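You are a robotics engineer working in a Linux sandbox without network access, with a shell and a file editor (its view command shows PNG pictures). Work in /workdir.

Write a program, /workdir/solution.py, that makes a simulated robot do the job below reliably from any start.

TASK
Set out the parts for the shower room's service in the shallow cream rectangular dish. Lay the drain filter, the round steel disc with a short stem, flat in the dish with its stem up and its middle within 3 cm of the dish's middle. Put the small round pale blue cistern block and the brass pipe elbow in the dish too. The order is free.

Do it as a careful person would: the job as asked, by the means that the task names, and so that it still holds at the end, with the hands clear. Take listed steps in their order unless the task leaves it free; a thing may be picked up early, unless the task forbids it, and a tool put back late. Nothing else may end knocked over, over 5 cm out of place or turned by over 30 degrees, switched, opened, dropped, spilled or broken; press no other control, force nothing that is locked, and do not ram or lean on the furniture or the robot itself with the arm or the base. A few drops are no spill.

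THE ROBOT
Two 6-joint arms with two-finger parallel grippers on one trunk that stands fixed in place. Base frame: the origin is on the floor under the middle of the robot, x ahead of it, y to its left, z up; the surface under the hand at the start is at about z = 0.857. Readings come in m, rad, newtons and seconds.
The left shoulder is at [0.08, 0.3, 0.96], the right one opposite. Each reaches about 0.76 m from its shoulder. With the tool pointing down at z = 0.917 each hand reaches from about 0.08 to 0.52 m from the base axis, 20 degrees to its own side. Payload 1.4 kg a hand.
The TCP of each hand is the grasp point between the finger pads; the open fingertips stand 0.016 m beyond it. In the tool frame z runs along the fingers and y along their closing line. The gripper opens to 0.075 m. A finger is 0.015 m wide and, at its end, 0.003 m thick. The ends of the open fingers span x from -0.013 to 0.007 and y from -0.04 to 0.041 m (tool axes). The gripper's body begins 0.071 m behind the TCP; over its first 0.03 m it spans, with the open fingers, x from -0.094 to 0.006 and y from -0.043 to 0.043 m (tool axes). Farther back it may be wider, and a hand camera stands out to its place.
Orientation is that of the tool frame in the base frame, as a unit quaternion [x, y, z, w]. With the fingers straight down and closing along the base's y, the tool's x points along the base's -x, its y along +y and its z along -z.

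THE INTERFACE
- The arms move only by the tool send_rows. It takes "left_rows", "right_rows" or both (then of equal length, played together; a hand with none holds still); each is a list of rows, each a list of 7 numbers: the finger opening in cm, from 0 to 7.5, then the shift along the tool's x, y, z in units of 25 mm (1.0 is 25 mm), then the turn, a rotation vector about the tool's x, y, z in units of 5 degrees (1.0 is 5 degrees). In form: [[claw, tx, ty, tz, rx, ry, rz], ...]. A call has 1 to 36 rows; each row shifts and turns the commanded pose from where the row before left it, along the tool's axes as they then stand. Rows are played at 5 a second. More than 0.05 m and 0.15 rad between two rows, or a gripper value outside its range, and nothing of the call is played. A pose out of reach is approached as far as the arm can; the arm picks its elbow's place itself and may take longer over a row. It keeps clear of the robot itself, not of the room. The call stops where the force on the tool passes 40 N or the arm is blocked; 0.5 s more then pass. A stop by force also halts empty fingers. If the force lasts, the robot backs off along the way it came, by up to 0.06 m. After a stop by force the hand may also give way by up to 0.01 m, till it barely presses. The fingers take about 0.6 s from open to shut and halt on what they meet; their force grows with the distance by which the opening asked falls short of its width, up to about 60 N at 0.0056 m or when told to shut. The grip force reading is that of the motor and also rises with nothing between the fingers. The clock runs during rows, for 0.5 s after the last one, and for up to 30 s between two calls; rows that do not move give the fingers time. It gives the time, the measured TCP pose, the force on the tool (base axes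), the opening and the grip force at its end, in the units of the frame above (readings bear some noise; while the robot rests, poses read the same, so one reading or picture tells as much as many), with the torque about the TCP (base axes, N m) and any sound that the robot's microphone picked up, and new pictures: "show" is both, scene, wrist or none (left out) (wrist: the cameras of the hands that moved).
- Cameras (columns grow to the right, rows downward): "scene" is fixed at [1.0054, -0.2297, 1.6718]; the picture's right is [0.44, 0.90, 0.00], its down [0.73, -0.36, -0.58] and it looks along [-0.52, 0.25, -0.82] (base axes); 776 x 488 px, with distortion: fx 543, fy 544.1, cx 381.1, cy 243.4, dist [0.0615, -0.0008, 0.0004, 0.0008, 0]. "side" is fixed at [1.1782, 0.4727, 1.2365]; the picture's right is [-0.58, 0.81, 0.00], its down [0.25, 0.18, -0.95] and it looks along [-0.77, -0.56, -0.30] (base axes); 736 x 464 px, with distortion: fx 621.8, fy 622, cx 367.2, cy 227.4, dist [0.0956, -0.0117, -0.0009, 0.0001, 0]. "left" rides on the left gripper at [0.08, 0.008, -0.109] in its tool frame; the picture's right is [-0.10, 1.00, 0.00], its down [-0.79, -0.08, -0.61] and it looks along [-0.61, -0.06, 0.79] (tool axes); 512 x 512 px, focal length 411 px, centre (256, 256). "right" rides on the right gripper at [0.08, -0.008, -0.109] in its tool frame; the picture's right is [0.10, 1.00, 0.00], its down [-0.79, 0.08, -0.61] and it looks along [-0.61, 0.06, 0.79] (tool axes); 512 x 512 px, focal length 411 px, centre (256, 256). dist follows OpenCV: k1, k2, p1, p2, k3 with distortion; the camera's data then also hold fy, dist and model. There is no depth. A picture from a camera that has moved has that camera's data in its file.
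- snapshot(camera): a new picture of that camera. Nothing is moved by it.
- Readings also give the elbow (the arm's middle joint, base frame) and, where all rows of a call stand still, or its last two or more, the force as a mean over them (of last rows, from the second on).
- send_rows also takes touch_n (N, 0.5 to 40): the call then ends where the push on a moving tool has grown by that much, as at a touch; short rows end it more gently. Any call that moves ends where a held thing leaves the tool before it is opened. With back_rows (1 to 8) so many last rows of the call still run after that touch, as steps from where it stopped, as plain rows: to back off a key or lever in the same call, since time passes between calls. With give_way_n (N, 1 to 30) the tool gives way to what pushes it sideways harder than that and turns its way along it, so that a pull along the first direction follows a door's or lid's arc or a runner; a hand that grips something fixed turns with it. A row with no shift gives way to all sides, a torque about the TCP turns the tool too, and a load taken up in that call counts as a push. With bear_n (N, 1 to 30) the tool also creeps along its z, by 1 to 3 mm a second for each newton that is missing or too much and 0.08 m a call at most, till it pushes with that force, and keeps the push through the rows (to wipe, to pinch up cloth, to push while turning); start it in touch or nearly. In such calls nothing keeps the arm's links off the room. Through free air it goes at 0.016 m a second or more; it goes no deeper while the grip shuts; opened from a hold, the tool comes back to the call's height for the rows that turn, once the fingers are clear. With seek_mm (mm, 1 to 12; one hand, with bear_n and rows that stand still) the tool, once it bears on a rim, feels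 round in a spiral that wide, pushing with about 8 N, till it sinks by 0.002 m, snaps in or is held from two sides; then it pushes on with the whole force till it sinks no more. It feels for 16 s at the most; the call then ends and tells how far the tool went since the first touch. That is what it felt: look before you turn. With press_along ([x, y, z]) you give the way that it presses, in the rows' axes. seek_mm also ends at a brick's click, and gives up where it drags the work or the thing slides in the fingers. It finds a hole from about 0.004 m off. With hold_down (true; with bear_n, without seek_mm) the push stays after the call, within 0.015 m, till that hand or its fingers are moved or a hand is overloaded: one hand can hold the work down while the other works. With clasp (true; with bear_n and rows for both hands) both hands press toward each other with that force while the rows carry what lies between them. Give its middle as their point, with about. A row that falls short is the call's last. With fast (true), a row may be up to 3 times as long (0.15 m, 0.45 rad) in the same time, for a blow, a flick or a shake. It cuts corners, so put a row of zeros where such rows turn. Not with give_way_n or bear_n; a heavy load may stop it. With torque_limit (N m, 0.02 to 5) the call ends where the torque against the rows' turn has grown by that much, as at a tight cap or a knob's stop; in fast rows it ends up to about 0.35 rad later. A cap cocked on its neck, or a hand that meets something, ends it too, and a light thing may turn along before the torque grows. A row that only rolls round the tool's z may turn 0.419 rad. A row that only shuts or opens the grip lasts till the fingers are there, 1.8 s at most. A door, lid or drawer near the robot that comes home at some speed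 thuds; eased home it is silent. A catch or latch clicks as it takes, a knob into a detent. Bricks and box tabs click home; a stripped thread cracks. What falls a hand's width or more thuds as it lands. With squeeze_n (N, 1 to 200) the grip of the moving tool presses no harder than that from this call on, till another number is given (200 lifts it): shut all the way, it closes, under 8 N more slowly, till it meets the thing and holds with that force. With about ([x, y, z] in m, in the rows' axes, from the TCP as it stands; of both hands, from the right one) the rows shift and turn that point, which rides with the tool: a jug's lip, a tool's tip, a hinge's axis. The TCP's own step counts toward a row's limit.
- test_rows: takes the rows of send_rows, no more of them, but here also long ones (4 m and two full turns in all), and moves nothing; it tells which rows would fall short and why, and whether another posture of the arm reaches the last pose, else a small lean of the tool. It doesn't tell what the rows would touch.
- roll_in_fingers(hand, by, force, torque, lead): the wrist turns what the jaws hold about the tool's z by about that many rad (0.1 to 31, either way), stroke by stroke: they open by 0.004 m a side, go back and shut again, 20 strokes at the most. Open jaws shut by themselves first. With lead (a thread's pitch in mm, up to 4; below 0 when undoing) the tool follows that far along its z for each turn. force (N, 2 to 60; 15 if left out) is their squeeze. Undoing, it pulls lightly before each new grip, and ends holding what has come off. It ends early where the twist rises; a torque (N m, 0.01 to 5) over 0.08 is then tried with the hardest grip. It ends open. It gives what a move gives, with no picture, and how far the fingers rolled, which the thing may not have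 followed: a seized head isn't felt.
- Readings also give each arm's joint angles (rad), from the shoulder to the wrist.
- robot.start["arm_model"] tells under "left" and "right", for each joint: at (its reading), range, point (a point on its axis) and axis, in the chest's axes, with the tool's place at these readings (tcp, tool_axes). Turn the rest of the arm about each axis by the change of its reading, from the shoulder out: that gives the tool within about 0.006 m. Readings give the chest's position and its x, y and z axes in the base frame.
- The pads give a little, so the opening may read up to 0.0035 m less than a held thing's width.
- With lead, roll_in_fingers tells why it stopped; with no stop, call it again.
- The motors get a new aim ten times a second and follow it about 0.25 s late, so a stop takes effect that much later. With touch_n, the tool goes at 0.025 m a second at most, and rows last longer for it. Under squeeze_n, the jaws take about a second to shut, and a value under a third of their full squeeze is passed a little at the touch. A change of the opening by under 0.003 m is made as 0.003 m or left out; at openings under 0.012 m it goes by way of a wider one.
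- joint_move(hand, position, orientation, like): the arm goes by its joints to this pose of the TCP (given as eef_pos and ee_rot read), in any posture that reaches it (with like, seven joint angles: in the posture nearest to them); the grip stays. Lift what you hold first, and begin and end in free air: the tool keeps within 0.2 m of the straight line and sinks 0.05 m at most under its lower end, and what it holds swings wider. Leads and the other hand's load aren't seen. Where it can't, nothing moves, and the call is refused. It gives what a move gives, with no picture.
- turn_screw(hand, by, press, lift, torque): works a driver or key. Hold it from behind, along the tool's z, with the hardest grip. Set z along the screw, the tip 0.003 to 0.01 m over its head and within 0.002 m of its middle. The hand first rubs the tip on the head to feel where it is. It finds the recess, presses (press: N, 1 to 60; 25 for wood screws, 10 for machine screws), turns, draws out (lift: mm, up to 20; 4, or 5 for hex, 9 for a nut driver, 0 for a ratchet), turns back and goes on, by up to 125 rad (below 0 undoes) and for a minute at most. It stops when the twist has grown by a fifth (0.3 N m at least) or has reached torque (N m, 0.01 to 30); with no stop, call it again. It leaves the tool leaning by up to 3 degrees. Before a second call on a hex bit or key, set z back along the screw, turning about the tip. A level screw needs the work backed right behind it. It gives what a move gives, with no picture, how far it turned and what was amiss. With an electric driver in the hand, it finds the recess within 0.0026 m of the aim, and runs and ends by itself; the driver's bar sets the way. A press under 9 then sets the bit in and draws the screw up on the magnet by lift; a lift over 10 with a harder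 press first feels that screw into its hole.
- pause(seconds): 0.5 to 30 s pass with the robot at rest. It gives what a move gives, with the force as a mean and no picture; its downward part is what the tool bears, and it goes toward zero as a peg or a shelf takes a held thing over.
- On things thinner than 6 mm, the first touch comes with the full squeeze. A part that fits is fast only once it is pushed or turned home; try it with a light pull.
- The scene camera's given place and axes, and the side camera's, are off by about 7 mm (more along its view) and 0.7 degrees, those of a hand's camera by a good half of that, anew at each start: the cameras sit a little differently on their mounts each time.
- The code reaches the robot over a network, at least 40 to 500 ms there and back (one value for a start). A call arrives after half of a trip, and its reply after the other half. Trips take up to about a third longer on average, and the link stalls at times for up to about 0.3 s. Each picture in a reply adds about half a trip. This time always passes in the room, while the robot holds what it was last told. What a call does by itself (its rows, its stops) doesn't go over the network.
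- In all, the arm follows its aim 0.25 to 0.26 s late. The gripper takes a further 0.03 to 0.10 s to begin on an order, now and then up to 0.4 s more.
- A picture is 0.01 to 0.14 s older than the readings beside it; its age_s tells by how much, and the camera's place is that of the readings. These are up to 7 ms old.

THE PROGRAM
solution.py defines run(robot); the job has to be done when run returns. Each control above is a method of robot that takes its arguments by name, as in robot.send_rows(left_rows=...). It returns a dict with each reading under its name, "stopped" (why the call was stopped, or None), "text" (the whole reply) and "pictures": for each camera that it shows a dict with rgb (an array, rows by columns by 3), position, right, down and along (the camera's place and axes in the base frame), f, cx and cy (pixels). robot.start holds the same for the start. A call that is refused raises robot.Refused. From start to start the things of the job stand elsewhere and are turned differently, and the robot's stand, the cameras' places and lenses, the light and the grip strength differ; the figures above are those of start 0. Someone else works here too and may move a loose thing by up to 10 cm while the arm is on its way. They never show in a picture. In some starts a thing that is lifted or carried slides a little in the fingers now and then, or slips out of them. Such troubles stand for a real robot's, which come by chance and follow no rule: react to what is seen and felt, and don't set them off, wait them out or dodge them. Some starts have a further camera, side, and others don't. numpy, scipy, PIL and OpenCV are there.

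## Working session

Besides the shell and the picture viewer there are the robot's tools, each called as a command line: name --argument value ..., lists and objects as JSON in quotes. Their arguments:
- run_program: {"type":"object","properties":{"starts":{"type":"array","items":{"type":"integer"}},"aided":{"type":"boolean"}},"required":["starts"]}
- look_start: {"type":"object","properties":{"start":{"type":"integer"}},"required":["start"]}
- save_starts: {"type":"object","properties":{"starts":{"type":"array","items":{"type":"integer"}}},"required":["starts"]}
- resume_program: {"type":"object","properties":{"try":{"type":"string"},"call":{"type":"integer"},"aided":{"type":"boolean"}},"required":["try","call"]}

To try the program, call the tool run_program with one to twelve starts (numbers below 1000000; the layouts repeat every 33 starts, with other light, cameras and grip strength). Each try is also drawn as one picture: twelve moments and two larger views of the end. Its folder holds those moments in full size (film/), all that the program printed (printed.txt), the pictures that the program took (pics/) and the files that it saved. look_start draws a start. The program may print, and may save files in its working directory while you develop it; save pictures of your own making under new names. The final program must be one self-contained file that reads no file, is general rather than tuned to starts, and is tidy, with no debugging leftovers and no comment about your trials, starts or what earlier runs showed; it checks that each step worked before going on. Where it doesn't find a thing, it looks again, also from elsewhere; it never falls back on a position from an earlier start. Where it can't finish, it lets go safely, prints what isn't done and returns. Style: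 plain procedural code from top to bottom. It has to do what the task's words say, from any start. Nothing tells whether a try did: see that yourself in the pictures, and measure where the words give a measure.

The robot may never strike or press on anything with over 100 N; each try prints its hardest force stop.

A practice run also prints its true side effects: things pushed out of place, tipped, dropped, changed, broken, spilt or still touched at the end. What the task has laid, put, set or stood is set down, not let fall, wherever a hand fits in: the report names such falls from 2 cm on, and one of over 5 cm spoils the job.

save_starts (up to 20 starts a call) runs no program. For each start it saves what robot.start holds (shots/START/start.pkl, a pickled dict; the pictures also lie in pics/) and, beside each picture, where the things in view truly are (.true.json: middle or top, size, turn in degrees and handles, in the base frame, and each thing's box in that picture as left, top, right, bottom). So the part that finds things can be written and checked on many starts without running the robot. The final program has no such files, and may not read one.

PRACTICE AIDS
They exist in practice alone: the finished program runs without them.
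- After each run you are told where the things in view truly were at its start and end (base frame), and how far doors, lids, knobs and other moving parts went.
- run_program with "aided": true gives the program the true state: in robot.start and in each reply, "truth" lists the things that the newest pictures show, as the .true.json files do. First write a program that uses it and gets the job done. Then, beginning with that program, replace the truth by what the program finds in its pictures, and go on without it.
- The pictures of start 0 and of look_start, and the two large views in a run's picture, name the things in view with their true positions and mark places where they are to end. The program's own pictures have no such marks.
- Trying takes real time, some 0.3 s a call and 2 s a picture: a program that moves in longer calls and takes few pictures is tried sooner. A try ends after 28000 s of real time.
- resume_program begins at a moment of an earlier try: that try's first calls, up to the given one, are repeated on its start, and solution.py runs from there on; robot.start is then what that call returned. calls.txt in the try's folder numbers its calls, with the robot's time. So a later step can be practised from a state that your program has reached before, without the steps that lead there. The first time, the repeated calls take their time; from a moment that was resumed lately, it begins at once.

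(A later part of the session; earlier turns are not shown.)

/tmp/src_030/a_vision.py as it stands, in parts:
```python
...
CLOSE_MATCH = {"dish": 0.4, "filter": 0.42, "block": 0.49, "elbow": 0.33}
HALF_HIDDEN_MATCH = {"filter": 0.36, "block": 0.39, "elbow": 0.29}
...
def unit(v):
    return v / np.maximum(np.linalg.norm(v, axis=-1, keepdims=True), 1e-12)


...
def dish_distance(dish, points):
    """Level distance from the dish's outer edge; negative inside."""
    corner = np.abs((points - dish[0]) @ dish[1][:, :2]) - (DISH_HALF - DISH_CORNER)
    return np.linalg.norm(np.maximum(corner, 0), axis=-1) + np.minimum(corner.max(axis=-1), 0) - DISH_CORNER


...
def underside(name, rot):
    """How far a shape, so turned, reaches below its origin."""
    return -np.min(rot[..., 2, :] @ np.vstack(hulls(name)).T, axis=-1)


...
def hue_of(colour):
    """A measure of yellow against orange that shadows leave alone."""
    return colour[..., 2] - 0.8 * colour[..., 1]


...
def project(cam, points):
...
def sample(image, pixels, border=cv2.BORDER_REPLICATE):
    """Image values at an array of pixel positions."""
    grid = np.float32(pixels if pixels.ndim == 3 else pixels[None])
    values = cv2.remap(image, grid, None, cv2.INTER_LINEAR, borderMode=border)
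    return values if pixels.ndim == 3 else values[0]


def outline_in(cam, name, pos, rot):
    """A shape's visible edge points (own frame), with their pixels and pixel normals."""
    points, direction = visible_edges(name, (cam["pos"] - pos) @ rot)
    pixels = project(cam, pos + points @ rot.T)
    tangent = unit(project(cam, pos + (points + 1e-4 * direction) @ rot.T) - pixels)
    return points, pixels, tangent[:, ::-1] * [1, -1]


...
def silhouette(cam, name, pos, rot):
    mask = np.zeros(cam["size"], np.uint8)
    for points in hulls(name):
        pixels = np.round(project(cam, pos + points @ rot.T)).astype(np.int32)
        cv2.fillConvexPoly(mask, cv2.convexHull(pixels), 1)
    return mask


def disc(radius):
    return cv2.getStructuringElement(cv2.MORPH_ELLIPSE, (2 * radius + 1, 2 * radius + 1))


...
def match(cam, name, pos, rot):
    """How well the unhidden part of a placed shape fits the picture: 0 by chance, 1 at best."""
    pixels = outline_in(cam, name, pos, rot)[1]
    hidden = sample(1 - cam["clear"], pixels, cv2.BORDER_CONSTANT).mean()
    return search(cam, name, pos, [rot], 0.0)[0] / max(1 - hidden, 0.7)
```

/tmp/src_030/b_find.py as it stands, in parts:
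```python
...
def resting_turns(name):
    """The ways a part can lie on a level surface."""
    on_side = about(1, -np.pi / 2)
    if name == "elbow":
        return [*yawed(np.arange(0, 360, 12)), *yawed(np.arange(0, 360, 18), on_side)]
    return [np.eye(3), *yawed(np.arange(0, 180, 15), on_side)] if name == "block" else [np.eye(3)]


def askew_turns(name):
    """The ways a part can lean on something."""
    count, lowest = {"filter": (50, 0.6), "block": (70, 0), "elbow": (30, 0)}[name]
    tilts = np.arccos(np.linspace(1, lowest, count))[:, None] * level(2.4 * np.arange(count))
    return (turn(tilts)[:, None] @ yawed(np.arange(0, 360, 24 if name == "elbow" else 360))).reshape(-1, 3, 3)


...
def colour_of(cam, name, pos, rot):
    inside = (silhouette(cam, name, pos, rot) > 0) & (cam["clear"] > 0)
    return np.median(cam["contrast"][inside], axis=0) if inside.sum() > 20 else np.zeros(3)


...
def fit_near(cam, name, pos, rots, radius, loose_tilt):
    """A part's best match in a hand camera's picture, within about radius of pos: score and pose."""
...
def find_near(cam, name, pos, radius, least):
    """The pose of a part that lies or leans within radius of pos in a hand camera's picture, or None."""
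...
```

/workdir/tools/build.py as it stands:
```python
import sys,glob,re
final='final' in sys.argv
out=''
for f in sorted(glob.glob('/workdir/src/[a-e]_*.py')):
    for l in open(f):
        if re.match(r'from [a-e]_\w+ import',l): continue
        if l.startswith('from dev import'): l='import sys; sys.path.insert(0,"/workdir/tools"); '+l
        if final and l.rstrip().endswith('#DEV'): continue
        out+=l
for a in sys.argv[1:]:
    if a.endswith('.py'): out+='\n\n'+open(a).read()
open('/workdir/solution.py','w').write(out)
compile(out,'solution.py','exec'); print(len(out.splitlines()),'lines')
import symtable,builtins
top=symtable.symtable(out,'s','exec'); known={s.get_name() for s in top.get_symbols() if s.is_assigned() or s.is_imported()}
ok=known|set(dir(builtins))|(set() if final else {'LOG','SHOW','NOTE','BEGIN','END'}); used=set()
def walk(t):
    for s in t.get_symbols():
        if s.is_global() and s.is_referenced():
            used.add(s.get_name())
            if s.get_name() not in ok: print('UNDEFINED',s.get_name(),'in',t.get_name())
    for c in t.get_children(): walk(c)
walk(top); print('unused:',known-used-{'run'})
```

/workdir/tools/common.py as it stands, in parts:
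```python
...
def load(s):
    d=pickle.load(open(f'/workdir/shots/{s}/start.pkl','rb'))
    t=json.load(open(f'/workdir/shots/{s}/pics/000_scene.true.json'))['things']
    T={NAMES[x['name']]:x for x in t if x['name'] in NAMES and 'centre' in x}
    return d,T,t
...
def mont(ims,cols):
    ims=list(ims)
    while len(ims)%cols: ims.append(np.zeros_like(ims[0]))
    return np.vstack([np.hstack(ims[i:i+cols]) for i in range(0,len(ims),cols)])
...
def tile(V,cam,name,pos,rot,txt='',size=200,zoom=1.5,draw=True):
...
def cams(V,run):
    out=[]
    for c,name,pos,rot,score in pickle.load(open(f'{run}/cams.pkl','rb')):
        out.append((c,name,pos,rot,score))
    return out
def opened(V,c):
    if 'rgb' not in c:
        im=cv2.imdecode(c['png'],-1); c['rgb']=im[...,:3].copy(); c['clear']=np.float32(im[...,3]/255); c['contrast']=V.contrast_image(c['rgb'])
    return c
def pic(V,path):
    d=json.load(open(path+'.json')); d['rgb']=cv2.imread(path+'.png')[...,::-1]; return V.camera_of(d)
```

```bash
cd /workdir && cat tools/dev.py; ls tools; ls runs/*/cams.pkl | wc -l; python3 tools/build.py
```

```text
import numpy as np, cv2, pickle, types
import common as _c
_S={'job':None,'tiles':[],'cams':[],'truth':{}}
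__all__=['LOG','SHOW','NOTE','BEGIN','END']
class _P:
    def __init__(s,r): s._r=r
    def __getattr__(s,k):
        v=getattr(s._r,k)
        if k not in('snapshot','send_rows'): return v
        def f(**a):
            r=v(**a)
            if k=='snapshot' and r.get('truth'): _S['truth'].update(_c.T_of(r))
            return r
        return f
import atexit
def _dump(): pickle.dump(_S['moves'],open('moves.pkl','wb')); pickle.dump(_S['cams'],open('cams.pkl','wb'))
def BEGIN(job,g): atexit.register(_dump); job['robot']=_P(job['robot']); _S.update(moves=[],job=job,V=types.SimpleNamespace(**g),tiles=[],cams=[],truth={}); open('log.txt','w').close(); NOTE(job)
def LOG(job,*a):
    job=_S['job']
    if job is None: print(*a); return
    with open('log.txt','a') as f: print(round(job['now']['clock']),*a,file=f)
def NOTE(job):
    r=job['now']
    if 'left' in job: _S['moves'].append(({h:(job[h]['aim'],job[h]['opening']) for h in('left','right')},{k:v for k,v in r.items() if k not in('pictures','truth')}))
    if r.get('stopped') or 'out of reach' in r.get('text',''): LOG(job,'STOP',r['stopped'],r['text'][:200].replace('\n',' '))
    if r.get('sound') or r.get('sounds'): LOG(job,'SOUND',r.get('sound'),r.get('sounds'))
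def SHOW(cam,name,pos,rot,score):
    if _S['job'] is None: _S['last']=(pos,rot,score); return
    V=_S['V']; k=len(_S['tiles'])
    t=_c.tile(V,cam,name,pos,rot,'',size=160,zoom=1.2 if name=='dish' else 1.8)
    if cam['rot'][2,1]>0: t=t[::-1,::-1].copy()
    l=f"{k} t{_S['job']['now']['clock']:.0f} {name} {score:.2f}"
    cv2.putText(t,l,(2,11),0,0.4,(255,255,255),3); cv2.putText(t,l,(2,11),0,0.4,(160,0,0),1)
    _S['tiles'].append(t); LOG(None,'  see',k,name,np.round(pos,3),round(float(score),2))
    c={q:cam[q] for q in ('pos','rot','focal','centre','dist','size')}; c['png']=cv2.imencode('.png',np.dstack([cam['rgb'],np.uint8(cam['clear']*255)]))[1]
    c['truth']=dict(_S['truth']); c['t']=_S['job']['now']['clock']; c['counter']=_S['job']['counter']
    _S['cams'].append((c,name,pos,rot,score))
    cv2.imwrite('tiles.png',_c.mont(_S['tiles'],10))
def END(job):
    pickle.dump(_S['moves'],open('moves.pkl','wb'))
    if _S['truth']:
        job['robot'].snapshot(camera='scene'); T=_S['truth']; D=T['dish']; out=[]; ok=True
        for n in('filter','elbow','block'):
            q=(np.array(T[n]['centre'])-D['centre'])@_c.Rz(D['yaw']); h=T[n]['foot_top_z'][0]-D['foot_top_z'][0]
            ok&=bool(h<.008 and (np.hypot(*q[:2])<.03 and T[n]['tilt']<5 if n=='filter' else abs(q[0])<.105 and abs(q[1])<.06))
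            out.append(f"{n} {q[0]*1000:.0f},{q[1]*1000:.0f} h{h*1000:.0f} tilt{T[n]['tilt']}")
        LOG(job,'TRUTH','OK' if ok else 'FAIL',' | '.join(out))
    pickle.dump(_S['cams'],open('cams.pkl','wb')); LOG(job,'END',job['done'])
__pycache__
build.py
common.py
dev.py
dishmove.py
dishset.py
drags.py
ed.py
ends.py
exp.py
exp_dip.py
exp_dip2.py
exp_dip3.py
exp_drop.py
exp_fric.py
exp_relay.py
exp_strip.py
exp_wall.py
exp_wiggle.py
fallback_019.txt
final_030.txt
final_038.txt
kin.py
mont.py
moves.py
rimcands.py
seq.py
sum.sh
summ.py
test_dish.py
test_mount.py
test_rim.py
test_scene.py
test_wall.py
tiles.py
wristcol.py
85
1378 lines
unused: set()
```

run_program --starts '[335]' --aided true

```text
start 335: the program ran to its end; ended at 191 s after 95 calls; force stops 0; side effects: none; picture: runs/039_start335/film.png
truly, at the start (base frame, m): drain hair trap middle [0.709, 0.294, 0.878], turned 29.0 degrees; cream welcome tray top [0.605, -0.024, 0.867], turned 11.0 degrees; cistern block middle [0.698, -0.253, 0.875], turned 65.0 degrees; cream welcome tray middle [0.605, -0.024, 0.873], turned 11.0 degrees; brass elbow middle [0.552, -0.342, 0.874], turned 74.0 degrees; rechargeable cell middle [0.764, -0.363, 0.874], turned -101.0 degrees; rechargeable cell middle [0.769, -0.326, 0.874], turned -99.0 degrees; sewing things drawer middle [0.597, -0.549, 0.687], slid to 0.0 (shut 0.0, open 0.304); rechargeable cell middle [0.773, -0.295, 0.874], turned -98.0 degrees; cell tray middle [0.808, -0.331, 0.872], turned -97.0 degrees; flat key middle [0.779, -0.446, 0.866], turned 103.0 degrees; spare soaps drawer middle [0.667, 0.029, 0.687], slid to 0.0 (shut 0.0, open 0.304); plain soap round middle [0.826, 0.241, 0.872], turned 83.0 degrees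; torch switch middle [0.494, -0.729, 0.907], slid to -0.0 (shut 0.0, open 0.003); wind-up torch middle [0.527, -0.721, 0.885], turned -77.0 degrees; bamboo toothbrush middle [0.795, -0.521, 0.871], turned 79.0 degrees
truly, at the end (base frame, m): drain hair trap middle [0.605, -0.018, 0.882], turned -7.0 degrees; cream welcome tray top [0.605, -0.024, 0.867], turned 11.0 degrees; cistern block middle [0.678, -0.033, 0.879], turned 103.0 degrees; cream welcome tray middle [0.605, -0.024, 0.873], turned 11.0 degrees; brass elbow middle [0.543, -0.057, 0.878], turned 93.0 degrees
truly, parts that move: sewing things drawer slides from 0 (shut) to 304 (open) mm: 0 at the start, 0 to 0 on the way, 0 at the end; spare soaps drawer slides from 0 (shut) to 304 (open) mm: 0 at the start, 0 to 0 on the way, 0 at the end; torch switch slides from 0 (shut) to 3 (open) mm: -0 at the start, -0 to -0 on the way, -0 at the end; torch crank turns from -1e+06 (shut) to 1e+06 (open) degrees: -0 at the start, -0 to -0 on the way, -0 at the end; cell test key slides from 0 (shut) to 3 (open) mm: -0 at the start, -0 to -0 on the way, -0 at the end
```

```bash
cd /workdir && cp tools/final_038.txt solution.py; grep -v "move\|down" runs/039_start335/log.txt | head -40; cat runs/038_start335/pics/026_left.json | head -c 600; echo; ls runs/038_start335/pics | head -20; cat tools/test_scene.py; nproc
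```

```text
6   see 0 filter [0.707 0.284 0.87 ] 0.79
6   see 1 elbow [ 0.549 -0.355  0.881] 0.64
6   see 2 block [ 0.698 -0.265  0.883] 0.81
6  grasp left filter cost 0.0 az 0.0 tilt 47.0 hi 0.0 sh 0.0 open 0.046 grip 9 spare 0.019
6  release left filter cost 0.0 spot [-0.    -0.     0.004] swing 0.0 nod 0.0 spare 0.026
6  grasp right filter cost 618.4 az -0.0 tilt 58.0 hi 0.002 sh 0.006 open 0.046 grip 9 spare -0.158
6  release right filter cost 0.3 spot [-0.    -0.     0.004] swing -10.0 nod -3.0 spare 0.093
6 fetch filter left
18  dishcheck [-1.  1.  0.] 0.79 0.79
18   see 3 dish [ 0.6   -0.023  0.864] 0.75
18  dish left shift [ -0.5 -19.1   6. ] twist [-2.3 -0.   1.3]
24   see 4 filter [0.708 0.282 0.869] 0.67
24  grasp left filter cost 0.0 az 0.0 tilt 47.0 hi 0.0 sh 0.0 open 0.046 grip 9 spare 0.019
26   see 5 filter [0.749 0.259 0.874] 0.16
26  follow filter [ 41.2 -22.4   5.2] None
31   see 6 filter [0.623 0.328 0.87 ] 0.73
31   see 7 elbow [ 0.549 -0.355  0.881] 0.64
31   see 8 block [ 0.698 -0.265  0.883] 0.81
31  grasp left filter cost 0.0 az -0.0 tilt 40.0 hi 0.0 sh 0.0 open 0.046 grip 9 spare 0.072
31  release left filter cost 0.3 spot [-0.    -0.     0.004] swing 0.0 nod 3.0 spare 0.02
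31  grasp right filter cost 477.6 az -0.0 tilt 58.0 hi 0.002 sh 0.006 open 0.046 grip 9 spare -0.129
31  release right filter cost 0.3 spot [-0.    -0.     0.004] swing -10.0 nod -3.0 spare 0.093
31 fetch filter left
43  dishcheck [-1.  1.  0.] 0.78 0.78
43   see 9 dish [ 0.604 -0.037  0.871] 0.73
43  dish left shift [ -1.  -17.9   5.5] twist [-2.2 -0.1  1.3]
49   see 10 filter [0.622 0.326 0.868] 0.88
49  grasp left filter cost 0.0 az 0.0 tilt 40.0 hi 0.0 sh 0.0 open 0.046 grip 9 spare 0.073
51   see 11 filter [0.623 0.324 0.869] 0.8
51  follow filter [ 1.2 -1.9  0.9] 
59  closed 0.0109 26.2
62  release left filter cost 0.3 spot [0.    0.    0.004] swing 0.0 nod 3.0 spare 0.019
68  dishcheck [15. 10.  0.] 0.62 0.63
77  dishcheck [ 3.  4. -0.] 0.75 0.76
77   see 12 dish [ 0.603 -0.035  0.871] 0.74
77  dish left shift [ -1.  -18.7   5.1] twist [-2.3 -0.1  1.3]
77   see 13 filter [ 0.606 -0.031  0.873] 0.68
77  lies filter [0.6 6.3 4.7] tilt 0.2
83   see 14 elbow [ 0.549 -0.355  0.881] 0.64
83   see 15 block [ 0.698 -0.265  0.883] 0.81
{"position": [0.4875, 0.3088, 0.9783], "right": [0.1121, 0.9936, 0.0169], "down": [0.216, -0.0409, 0.9755], "along": [0.97, -0.1057, -0.2191], "f": 410.7, "cx": 256.0, "cy": 256.0, "age_s": 0.028}
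000_left.json
000_left.png
000_right.json
000_right.png
000_scene.json
000_scene.png
000_side.json
000_side.png
006_scene.json
006_scene.png
009_left.json
009_left.png
010_scene.json
010_scene.png
013_left.json
013_left.png
015_left.json
015_left.png
019_scene.json
019_scene.png
import sys,time; sys.path[:0]=['/workdir/tools','/workdir/src']
from common import *
import c_arm as V
from multiprocessing import Pool
np.set_printoptions(suppress=True,linewidth=200)
def one(s):
    cv2.setNumThreads(1)
    d,T,t=load(s); out=[]
    c=V.camera_of(d['pictures']['scene'])
    for h in V.SHOULDER: V.hide_arm(c,h,*V.read_pose({'now':d},h))
    dish=V.find_dish(c,.857,.01); th={'dish':dish}; e0=V.onto_height(c,dish[0],foot(T['dish'])[2])-foot(T['dish'])
    out.append((s,'dish',True,c['score'],np.zeros(3),dish[0]-foot(T['dish']),True,None))
    for n in V.PARTS:
        r=V.find_part(c,n,dish,[(th[o][0],V.RADIUS[o]-.005) for o in V.PARTS if o in th])
        if r: th[n]=r
        for sc,p,R,cf,col in c['all']:
            err=V.onto_height(c,p-V.UP*V.underside(n,R),foot(T[n])[2])-foot(T[n])-e0
            out.append((s,n,np.linalg.norm(err[:2])<0.02,sc,col,err,cf,tile(V,c,n,p,R,f'{s} {n} {sc:.2f}\n{np.round(col,2)}',size=160)))
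    cl,inl=V.map_counter(c,th)
    px=V.project(c,V.counter_grid(dish[0][2]+.01))
    im=V.sample((c['rgb'][...,::-1]*(0.5+0.5*c['clear'][...,None])).astype(np.uint8),px,cv2.BORDER_CONSTANT); im[cl==0]=(im[cl==0]*.5+[127,0,0]); im[(inl>0)&(inl<.007)]=(0,255,0)
    j=int((dish[0][1]+1.2)/.003); j=np.clip(j,160,640)
    return out,cv2.resize(im[130:434,j-160:j+160],(200,190),interpolation=cv2.INTER_AREA)
if __name__=='__main__':
    S=[int(a) for a in sys.argv[1:]] or starts()
    t=time.time(); RES=Pool(2).map(one,S); O=sum([r[0] for r in RES],[]); print(time.time()-t); ims=[]
    for n in NAMES.values():
        tr=[max([o for o in O if o[0]==s and o[1]==n and o[2]],key=lambda o:o[3],default=None) for s in S]
        print(n,'missing',[s for s,x in zip(S,tr) if x is None],'colour rejected',[x[0] for x in tr if x and not x[6]]); tr=sorted([x for x in tr if x],key=lambda o:o[3])
        fa=sorted([o for o in O if o[1]==n and not o[2] and o[6]],key=lambda o:-o[3])
        print('  true',[(o[0],round(float(o[3]),2)) for o in tr[:6]],np.median([o[3] for o in tr]).round(2),'false',[(o[0],round(float(o[3]),2)) for o in fa[:6]])
        print('  col',np.percentile([o[4] for o in tr],[0,50,100],axis=0).T.round(2).tolist(),'err',(np.std([o[5] for o in tr],0)*1000).round(1),(np.abs([o[5] for o in tr]).max(0)*1000).round(1))
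        if n!='dish': ims+=[o[-1] for o in tr[:4]+fa[:6]]
    cv2.imwrite('view/b.png',mont(ims,10)); cv2.imwrite('view/a.png',mont([r[1] for r in RES][:40],8))
2
```

View /workdir/runs/038_start335/pics/019_scene.png

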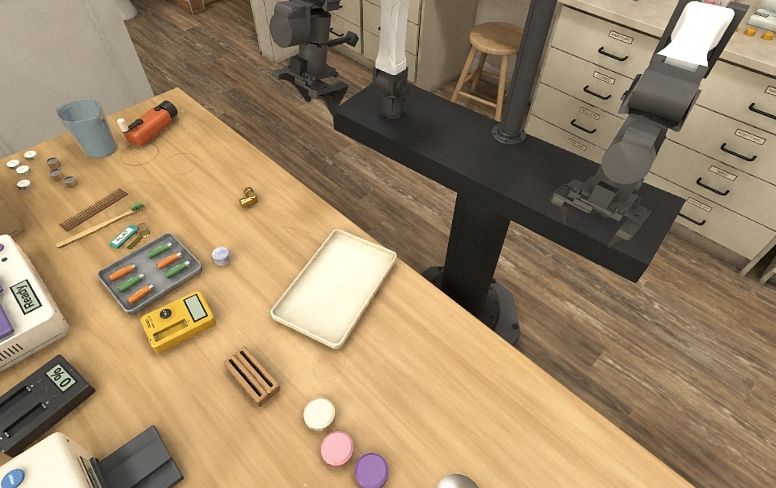

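```bash
cd /workdir && cat > /tmp/r335.py <<'EOF'
import sys; sys.path[:0]=['/workdir/tools','/workdir/src']
from common import *
import c_arm as V, dev
np.set_printoptions(suppress=True,precision=3)
d='/workdir/runs/038_start335/pics/'
ims=[]
pos=np.array([.708,.30,.864])
for k in ('013','026','040','042','117','119','122'):
    c=pic(V,d+k+'_left')
    dark=np.uint8(c['rgb'].max(2)<75); 
    for turns,loose in ((V.resting_turns('filter'),.01),(V.askew_turns('filter'),.2)):
        s,(p,R)=V.fit_near(c,'filter',pos,turns,.055,loose)
        col=V.colour_of(c,'filter',p,R)
        print(k,round(s,2),p,np.degrees(np.arccos(R[2,2])).round(),col)
        ims.append(tile(V,c,'filter',p,R,'',size=300,zoom=1.8)[::-1,::-1])
        if loose==.01: q=(s,p)
    if q[0]>.42 or k=='026': pos=q[1]
cv2.imwrite('view/a.png',mont(ims,4))
EOF
python3 /tmp/r335.py; cat tools/wristcol.py | head -40
```

```text
013 0.72 [0.717 0.298 0.861] 0.0 [5.522 0.13  0.236]
013 0.72 [0.715 0.298 0.862] 1.0 [5.521 0.131 0.238]
026 0.39 [0.74  0.245 0.901] 0.0 [5.299 0.521 0.107]
026 0.45 [0.784 0.235 0.882] 22.0 [5.494 0.232 0.038]
040 0.45 [0.744 0.233 0.901] 0.0 [5.275 0.577 0.287]
040 0.0 [0.773 0.219 0.925] 12.0 [4.858 0.779 0.89 ]
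042 0.51 [0.731 0.205 0.905] 0.0 [5.246 0.55  0.535]
042 0.0 [0.764 0.234 0.929] 10.0 [4.861 0.817 1.073]
117 0.45 [0.743 0.228 0.901] 0.0 [5.238 0.58  0.364]
117 0.0 [0.788 0.209 0.921] 13.0 [4.807 0.705 0.763]
119 0.5 [0.73  0.2   0.906] 0.0 [5.224 0.547 0.562]
119 0.0 [0.758 0.224 0.931] 10.0 [4.848 0.83  1.081]
122 0.44 [0.758 0.166 0.941] 0.0 [4.662 0.284 0.446]
122 0.61 [0.784 0.174 0.921] 8.0 [4.497 0.265 0.406]
import sys,pickle,glob; sys.path[:0]=['src','tools']
import e_job as V, common as C, cv2, numpy as np
np.set_printoptions(precision=2,suppress=True)
A={}
for f in sorted(glob.glob('runs/*/cams.pkl')):
    try: cs=C.cams(V,f[:-9])
    except Exception: continue
    dish=None
    for c,name,pos,rot,score in cs:
        if name=='dish': dish=(pos,rot); continue
        if c['size'][0]!=512 or score<.85*V.MATCH[name] or dish is None: continue
        if name in c.get('truth',{}) and np.linalg.norm(pos-c['truth'][name]['centre'])>.05: continue
        C.opened(V,c); ins=V.silhouette(c,name,pos,rot); ar=(cv2.dilate(ins,V.disc(30))-cv2.dilate(ins,V.disc(8)))*c['clear']>0
        if (ins*c['clear']).sum()<20: continue
        col=np.median(c['contrast'][ins*c['clear']>0],0); bg=np.median(c['contrast'][ar],0)
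        A.setdefault((name,bool(V.dish_distance(dish,pos)<0)),[]).append(np.r_[score,col[1:],col-bg]); del c['contrast']
for k,v in sorted(A.items()): print(k,len(v),*np.percentile(v,[0,50,100],axis=0).T)
```

View /workdir/view/a.png

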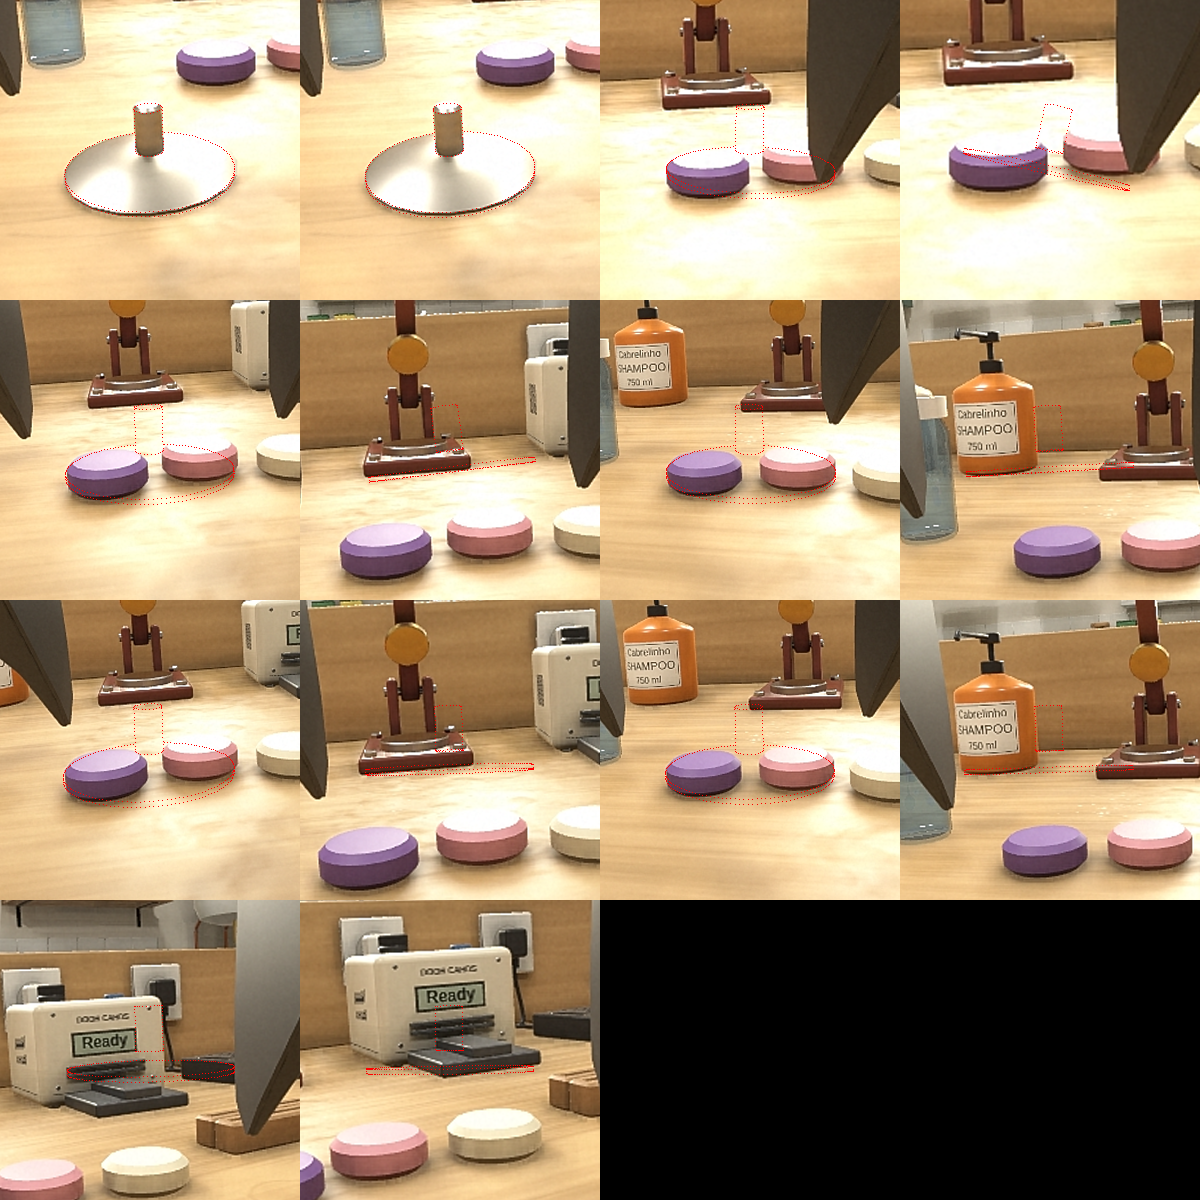

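```bash
cd /workdir && cat > tools/test_false.py <<'EOF'
import sys,pickle,glob,time; sys.path[:0]=['/workdir/src','/workdir/tools']
import e_job as V, common as C, cv2, numpy as np, dev
from multiprocessing import Pool
def one(f):
    cv2.setNumThreads(1)
    rng=np.random.default_rng(abs(hash(f.split('/')[-2][-4:]))%1000)
    try: cs=C.cams(V,f[:-9])
    except Exception: return []
    out=[]; seen=set()
    for k,(c,name,pos,rot,score) in enumerate(cs):
        T=c.get('truth',{})
        if c['size'][0]!=512 or len(T)<4 or name=='dish' or 'counter' not in c: continue
        true=np.linalg.norm(pos-T[name]['centre'])<.045
        if true and score>V.HALF_HIDDEN_MATCH[name]:
            out.append((f,k,name,True,pos,rot,score))
        if c['t'] in seen or not true or np.linalg.norm(c['pos']-pos)<.2 or np.linalg.norm(pos-T['dish']['centre'])<.11: continue
        seen.add(c['t']); C.opened(V,c)
        for n in V.PARTS:
            tries=0
            for _ in range(60):
                p=np.r_[pos[:2]+rng.uniform(-.14,.14,2),c['counter']+V.underside(n,np.eye(3))]
                u=V.project(c,p)
                if min(u)<40 or max(u)>470 or not c['clear'][int(u[1]),int(u[0])]: continue
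                if np.linalg.norm(p[:2]-T[n]['centre'][:2])<.07: continue
                pose=V.find_near(c,n,p,.055,V.CLOSE_MATCH[n]); tries+=1
                ok=pose and abs(pose[0][2]-V.underside(n,pose[1])-c['counter'])<.025
                ref=pos if n==name else np.array(T[n]['centre'])
                if ok and np.linalg.norm(np.cross(V.unit(pose[0]-c['pos']),ref-c['pos']))>.03:
                    out.append((f,k,n,False,*pose,V.match(c,n,*pose)))
                else: out.append((f,k,n,None,None,None,0))
                if tries==2: break
        del c['contrast'],c['rgb']
    return out
if __name__=='__main__':
    t=time.time(); R=sum(Pool(2).map(one,sorted(glob.glob('/workdir/runs/*/cams.pkl')),1),[]); print(time.time()-t)
    pickle.dump(R,open('/tmp/false.pkl','wb'))
    for n in V.PARTS: print(n,{v:sum(r[2]==n and r[3] is v for r in R) for v in (True,False,None)})
EOF
timeout 3000 python3 tools/test_false.py
```

```text
Still running in the background as job /tmp/bash_jobs.1000/9bcafe8fab08 (pid 10009).
```

```bash
cd /workdir && pkill -f test_false; python3 - <<'EOF'
s=open('tools/test_false.py').read()
s=s.replace("import sys,pickle","import os; os.environ['OMP_NUM_THREADS']=os.environ['OPENBLAS_NUM_THREADS']='1'\nimport sys,pickle")
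s=s[:s.index("if __name__")]+'''if __name__=='__main__':
    t=time.time(); R=[]
    for r in Pool(2).imap_unordered(one,sorted(glob.glob('/workdir/runs/*/cams.pkl'))[::-1]):
        R+=r; pickle.dump(R,open('/tmp/false.pkl','wb'))
        print(round(time.time()-t),[[sum(r[2]==n and r[3] is v for r in R) for v in (True,False,None)] for n in V.PARTS],flush=True)
'''
s=s.replace("if tries==2: break","if tries==(1 if n=='elbow' else 3): break")
open('tools/test_false.py','w').write(s)
EOF
timeout 560 python3 tools/test_false.py | tail -5; pkill -f test_false
```

```text
369 [[131, 37, 158], [117, 17, 48], [62, 15, 180]]
420 [[148, 40, 170], [131, 19, 51], [67, 16, 194]]
445 [[172, 47, 196], [147, 23, 58], [74, 16, 227]]
490 [[184, 49, 212], [161, 24, 63], [79, 17, 244]]
513 [[197, 49, 236], [174, 25, 70], [87, 17, 268]]
```

```bash
cd /workdir && cat > tools/show_false.py <<'EOF'
import sys,pickle,glob,time; sys.path[:0]=['/workdir/src','/workdir/tools']
import e_job as V, common as C, cv2, numpy as np
np.set_printoptions(precision=2,suppress=True,linewidth=200)
R=pickle.load(open('/tmp/false.pkl','rb')); last=None; F=[]; ims=[]
def lenient(c,n,p,Rr):
    pts,px,nr=V.outline_in(c,n,p,Rr); cl=V.sample(c['clear'],px,cv2.BORDER_CONSTANT)
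    st=np.max([np.linalg.norm(V.sample(c['contrast'],px+(o+1)*nr)-V.sample(c['contrast'],px+(o-1)*nr),axis=-1) for o in(-1,0,1)],0)
    return pts,cl,st/np.hypot(st,V.CLEAR_STEP)
for f,k,n,ok,p,Rr,s in R:
    if ok is None: continue
    if f!=last: cs=C.cams(V,f[:-9]); last=f
    c=C.opened(V,cs[k][0]); col=V.colour_of(c,n,p,Rr)
    ins=V.silhouette(c,n,p,Rr); ar=(cv2.dilate(ins,V.disc(20))-cv2.dilate(ins,V.disc(5)))*c['clear']>0
    bg=np.median(c['contrast'][ar],0); I=c['contrast'][ins*c['clear']>0]
    pts,cl,st=lenient(c,n,p,Rr); stem=pts[:,2]>.012 if n=='filter' else pts[:,2]>-1
    rimd=abs(V.dish_distance((np.array(c['truth']['dish']['centre']),C.Rz(c['truth']['dish']['yaw'])),p))
    x=dict(score=s,b=col[0],r=col[1],y=col[2],hue=V.hue_of(col),db=col[0]-bg[0],dr=col[1]-bg[1],dy=col[2]-bg[2],dhue=V.hue_of(col-bg),r90=np.percentile(I[:,1],90),y10=np.percentile(I[:,2],10),y90=np.percentile(I[:,2],90),edge=(st*cl)[stem].sum()/max(cl[stem].sum(),1),shown=cl.mean(),dz=p[2]-V.underside(n,Rr)-c['counter'],rim=rimd)
    F.append((n,ok,x,f,k))
    if not ok: ims.append((n,-s,C.tile(V,c,n,p,Rr,'',size=128,zoom=1.6)[::-1,::-1]))
pickle.dump(F,open('/tmp/feat.pkl','wb'))
cv2.imwrite('view/a.png',C.mont([i[2] for i in sorted(ims,key=lambda i:i[:2])],12))
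for n in V.PARTS:
    print(n)
    for key in x:
        print(f'  {key:6}',*[np.percentile([q[2][key] for q in F if q[0]==n and q[1]==ok],[0,5,50,95,100]) for ok in(True,False)])
EOF
python3 tools/show_false.py
```

```text
filter
  score  [0.38 0.49 0.65 0.86 0.9 ] [0.43 0.51 0.66 0.75 0.79]
  b      [4.8  5.01 5.27 5.52 5.56] [4.35 4.51 4.91 5.58 5.6 ]
  r      [0.01 0.06 0.18 0.34 0.44] [-0.04  0.01  0.38  0.55  0.71]
  y      [0.09 0.16 0.27 0.4  0.63] [-0.04  0.03  0.48  0.67  0.71]
  hue    [0.01 0.04 0.12 0.2  0.28] [-0.01 -0.    0.17  0.32  0.38]
  db     [-0.66 -0.49 -0.24  0.1   0.18] [-0.65 -0.6  -0.16  0.41  0.92]
  dr     [-0.39 -0.34  0.09  0.23  0.32] [-0.52 -0.22  0.02  0.22  0.24]
  dy     [-0.54 -0.44  0.02  0.3   0.31] [-0.73 -0.33  0.01  0.19  0.26]
  dhue   [-0.31 -0.2  -0.07  0.16  0.19] [-0.31 -0.16 -0.02  0.07  0.08]
  r90    [0.08 0.12 0.29 0.53 0.74] [0.31 0.37 0.6  1.25 1.3 ]
  y10    [-0.1  -0.04  0.    0.21  0.48] [-0.05 -0.02  0.19  0.41  0.68]
  y90    [0.24 0.29 0.43 0.72 1.06] [0.39 0.42 0.79 1.03 1.36]
  edge   [0.61 0.74 0.81 0.93 0.97] [0.   0.11 0.51 0.85 0.88]
  shown  [0.69 0.75 1.   1.   1.  ] [0.54 0.94 1.   1.   1.  ]
  dz     [-0.02 -0.    0.    0.01  0.02] [-0.02 -0.02  0.    0.02  0.02]
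  rim    [0.01 0.03 0.07 0.21 0.27] [0.   0.01 0.22 0.31 0.34]
elbow
  score  [0.32 0.48 0.66 0.73 0.76] [0.45 0.46 0.61 0.74 0.75]
  b      [4.31 4.46 4.8  5.05 5.12] [4.39 4.45 4.67 4.96 4.99]
  r      [0.42 0.45 0.62 0.89 1.02] [0.47 0.67 0.89 1.07 1.09]
  y      [1.07 1.15 1.29 1.55 1.72] [0.77 1.46 2.01 2.15 2.15]
  hue    [0.65 0.69 0.8  0.87 0.92] [0.39 0.79 1.16 1.43 1.44]
  db     [-0.92 -0.79 -0.47 -0.17 -0.02] [-1.06 -0.89 -0.68 -0.47 -0.14]
  dr     [0.07 0.15 0.38 0.52 0.59] [-0.08  0.33  0.56  0.89  0.89]
  dy     [0.47 0.61 0.87 1.05 1.15] [0.06 1.06 1.28 1.88 1.94]
  dhue   [0.41 0.47 0.58 0.65 0.73] [0.12 0.64 0.94 1.18 1.23]
  r90    [0.53 0.56 0.82 1.15 1.32] [0.57 0.74 0.92 1.11 1.12]
  y10    [0.01 0.05 0.55 0.95 1.07] [0.17 0.21 0.99 1.6  1.62]
  y90    [1.3  1.38 1.6  1.99 2.1 ] [1.02 1.63 2.08 2.22 2.22]
  edge   [0.59 0.73 0.91 0.94 0.94] [0.7  0.71 0.8  0.86 0.86]
  shown  [0.71 1.   1.   1.   1.  ] [0.87 0.91 1.   1.   1.  ]
  dz     [-0.03 -0.01  0.    0.01  0.02] [-0.01 -0.    0.01  0.02  0.02]
  rim    [0.   0.01 0.05 0.23 0.28] [0.04 0.05 0.14 0.2  0.37]
block
  score  [0.41 0.47 0.71 0.82 0.84] [0.49 0.51 0.56 0.68 0.69]
  b      [4.53 4.56 4.93 5.25 5.39] [4.68 4.68 5.07 5.49 5.52]
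  r      [-0.06  0.06  0.31  0.44  0.62] [0.06 0.08 0.33 0.78 0.82]
  y      [-0.06  0.02  0.25  0.41  0.54] [-0.1  -0.05  0.33  0.7   0.71]
  hue    [-0.08 -0.06  0.01  0.1   0.29] [-0.72 -0.53  0.16  0.36  0.46]
  db     [-0.95 -0.69 -0.35 -0.01  0.12] [-0.85 -0.77 -0.29  0.06  0.13]
  dr     [-0.34 -0.27 -0.05  0.23  0.3 ] [-0.52 -0.43  0.08  0.64  0.86]
  dy     [-0.59 -0.56 -0.25  0.08  0.21] [-0.62 -0.61 -0.16  0.35  0.65]
  dhue   [-0.47 -0.41 -0.22 -0.03  0.12] [-0.98 -0.74 -0.09  0.08  0.16]
  r90    [0.07 0.14 0.42 0.6  0.77] [0.16 0.19 0.68 1.11 1.12]
  y10    [-0.28 -0.24 -0.04  0.14  0.18] [-0.27 -0.23  0.11  0.38  0.38]
  y90    [0.18 0.21 0.43 0.6  0.75] [0.39 0.4  0.79 1.   1.  ]
  edge   [0.68 0.73 0.87 0.92 0.94] [0.65 0.68 0.77 0.9  0.92]
  shown  [0.4  0.84 1.   1.   1.  ] [0.55 0.65 1.   1.   1.  ]
  dz     [-0.03 -0.01  0.    0.    0.02] [-0.02 -0.02  0.    0.02  0.02]
  rim    [0.01 0.01 0.09 0.23 0.24] [0.01 0.04 0.15 0.33 0.34]
```

View /workdir/view/a.png

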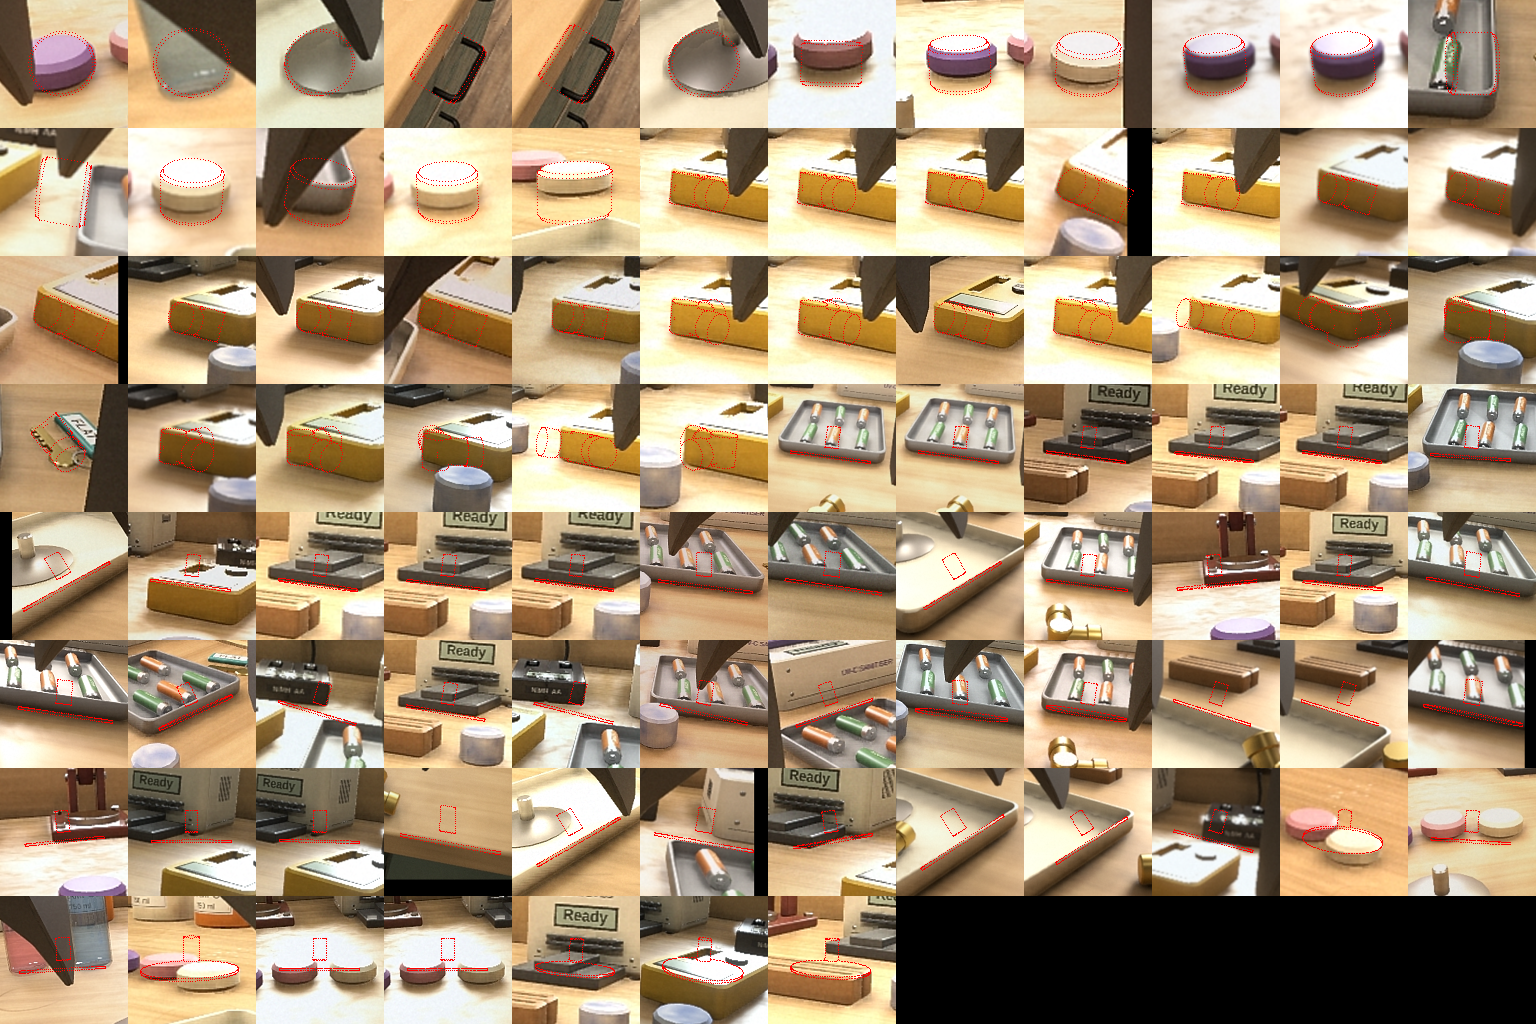

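```bash
cd /workdir && cat > tools/true_stats.py <<'EOF'
import os; os.environ['OMP_NUM_THREADS']=os.environ['OPENBLAS_NUM_THREADS']='1'
import sys,pickle,glob,time; sys.path[:0]=['/workdir/src','/workdir/tools']
import e_job as V, common as C, cv2, numpy as np
from multiprocessing import Pool
np.set_printoptions(precision=2,suppress=True,linewidth=200)
def feats(c,n,p,Rr,s):
    col=V.colour_of(c,n,p,Rr)
    pts,px,nr=V.outline_in(c,n,p,Rr); cl=V.sample(c['clear'],px,cv2.BORDER_CONSTANT)
    st=np.linalg.norm(V.sample(c['contrast'],px+2*nr)-V.sample(c['contrast'],px-2*nr),axis=-1); st=st/np.hypot(st,V.CLEAR_STEP)
    return dict(score=s,r=col[1],y=col[2],hue=V.hue_of(col),face=Rr[:,2]@V.unit(c['pos']-p),blank=np.mean((st<.4)*cl),blank3=np.mean((st<.3)*cl),blank5=np.mean((st<.5)*cl)),C.tile(V,c,n,p,Rr,'',size=128,zoom=1.6)[::-1,::-1].copy()
FA=[r for r in pickle.load(open('/tmp/false.pkl','rb')) if r[3] is False]
def one(f):
    cv2.setNumThreads(1)
    try: cs=C.cams(V,f[:-9])
    except Exception: return []
    out=[]
    for k,(c,n,p,Rr,s) in enumerate(cs):
        T=c.get('truth',{})
        if c['size'][0]!=512 or n=='dish' or n not in T or s<V.HALF_HIDDEN_MATCH[n] or np.linalg.norm(p-T[n]['centre'])>.045: continue
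        C.opened(V,c); out.append((n,True,*feats(c,n,p,Rr,s),f,k))
        for r in FA:
            if r[:2]==(f,k): out.append((r[2],False,*feats(c,r[2],*r[4:]),f,k))
        del c['contrast'],c['rgb']
    return out
if __name__=='__main__':
    F=sum(Pool(2).map(one,sorted(glob.glob('/workdir/runs/*/cams.pkl')),1),[]); pickle.dump(F,open('/tmp/feat.pkl','wb'))
    for n in V.PARTS:
        print(n,[sum(q[0]==n and q[1]==ok for q in F) for ok in(True,False)])
        for key in F[0][2]:
            print(f'  {key:6}',np.percentile([q[2][key] for q in F if q[0]==n and q[1]],[0,1,5,50,95,99,100]),np.percentile([q[2][key] for q in F if q[0]==n and not q[1]],[0,10,25,50,75,90,100]))
EOF
timeout 560 python3 tools/true_stats.py
```

```text
filter [900, 49]
  score  [0.38 0.45 0.52 0.65 0.86 0.88 0.9 ] [0.43 0.54 0.59 0.66 0.7  0.73 0.79]
  r      [-0.    0.01  0.05  0.16  0.33  0.49  0.49] [-0.04  0.13  0.29  0.38  0.47  0.5   0.71]
  y      [0.08 0.12 0.15 0.25 0.4  0.5  0.63] [-0.04  0.26  0.37  0.48  0.55  0.63  0.71]
  hue    [0.   0.02 0.05 0.11 0.19 0.2  0.28] [-0.01  0.04  0.11  0.17  0.23  0.28  0.38]
  face   [0.01 0.35 0.45 0.57 0.71 0.79 0.84] [-0.3  -0.01  0.    0.01  0.01  0.05  0.27]
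  blank  [0.   0.   0.   0.02 0.2  0.27 0.37] [0.   0.02 0.04 0.07 0.12 0.21 0.3 ]
  blank3 [0.   0.   0.   0.   0.18 0.22 0.32] [0.   0.01 0.03 0.05 0.09 0.18 0.27]
  blank5 [0.   0.   0.   0.04 0.23 0.31 0.4 ] [0.01 0.03 0.06 0.08 0.14 0.22 0.32]
elbow [827, 25]
  score  [0.3  0.39 0.48 0.66 0.75 0.77 0.8 ] [0.45 0.5  0.52 0.61 0.62 0.71 0.75]
  r      [0.26 0.4  0.43 0.64 0.97 1.09 1.18] [0.47 0.73 0.85 0.89 0.9  0.99 1.09]
  y      [0.85 1.06 1.12 1.31 1.55 1.66 1.74] [0.77 1.55 1.77 2.01 2.13 2.15 2.15]
  hue    [0.58 0.65 0.69 0.79 0.88 0.91 0.96] [0.39 0.92 1.05 1.16 1.42 1.43 1.44]
  face   [-0.95 -0.84 -0.05  0.58  0.77  0.84  0.92] [-0.04 -0.02  0.02  0.08  0.25  0.29  0.31]
  blank  [0.   0.   0.   0.03 0.15 0.28 0.43] [0.09 0.1  0.11 0.16 0.18 0.22 0.26]
  blank3 [0.   0.   0.   0.02 0.12 0.22 0.38] [0.05 0.07 0.09 0.1  0.13 0.16 0.2 ]
  blank5 [0.   0.01 0.01 0.05 0.19 0.37 0.45] [0.11 0.12 0.16 0.2  0.22 0.25 0.31]
block [627, 17]
  score  [0.4  0.41 0.47 0.71 0.82 0.85 0.88] [0.49 0.52 0.52 0.56 0.65 0.67 0.69]
  r      [-0.09 -0.03  0.05  0.26  0.45  0.56  0.66] [0.06 0.09 0.21 0.33 0.57 0.66 0.82]
  y      [-0.07 -0.03  0.04  0.23  0.42  0.49  0.57] [-0.1  -0.02  0.15  0.33  0.57  0.65  0.71]
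  hue    [-0.13 -0.08 -0.06  0.02  0.17  0.27  0.29] [-0.72 -0.48 -0.04  0.16  0.25  0.34  0.46]
  face   [-0.91 -0.87  0.03  0.4   0.75  0.9   1.  ] [-0.18  0.04  0.06  0.38  0.43  1.    1.  ]
  blank  [0.   0.   0.   0.01 0.14 0.2  0.23] [0.   0.01 0.03 0.08 0.1  0.11 0.13]
  blank3 [0.   0.   0.   0.   0.1  0.16 0.19] [0.   0.01 0.01 0.05 0.08 0.09 0.12]
  blank5 [0.   0.   0.   0.01 0.19 0.24 0.28] [0.01 0.01 0.04 0.08 0.14 0.15 0.19]
```

```bash
cd /workdir && python3 - <<'EOF'
import sys,pickle; sys.path[:0]=['tools']
import common as C, cv2, numpy as np
F=pickle.load(open('/tmp/feat.pkl','rb')); ims=[]
def show(n,ok,key,sign,count,step=1):
    for q in sorted([q for q in F if q[0]==n and q[1]==ok],key=lambda q:sign*q[2][key])[:count*step:step]:
        im=q[3].copy()
        for i,l in enumerate([f"{key} {q[2][key]:.2f} s{q[2]['score']:.2f}",q[4].split('/')[-2].replace('_start',' ')+f' {q[5]}']):
            cv2.putText(im,l,(2,11+112*i),0,0.4,(255,255,255),3); cv2.putText(im,l,(2,11+112*i),0,0.4,(160,0,0),1)
        ims.append(im)
show('filter',True,'face',1,12); show('filter',True,'score',1,12); show('filter',False,'face',-1,12); show('block',True,'hue',-1,24,2); show('block',False,'hue',1,17); show('elbow',False,'hue',1,7)
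cv2.imwrite('view/a.png',C.mont(ims,12))
EOF
```

```text
(no output)
```

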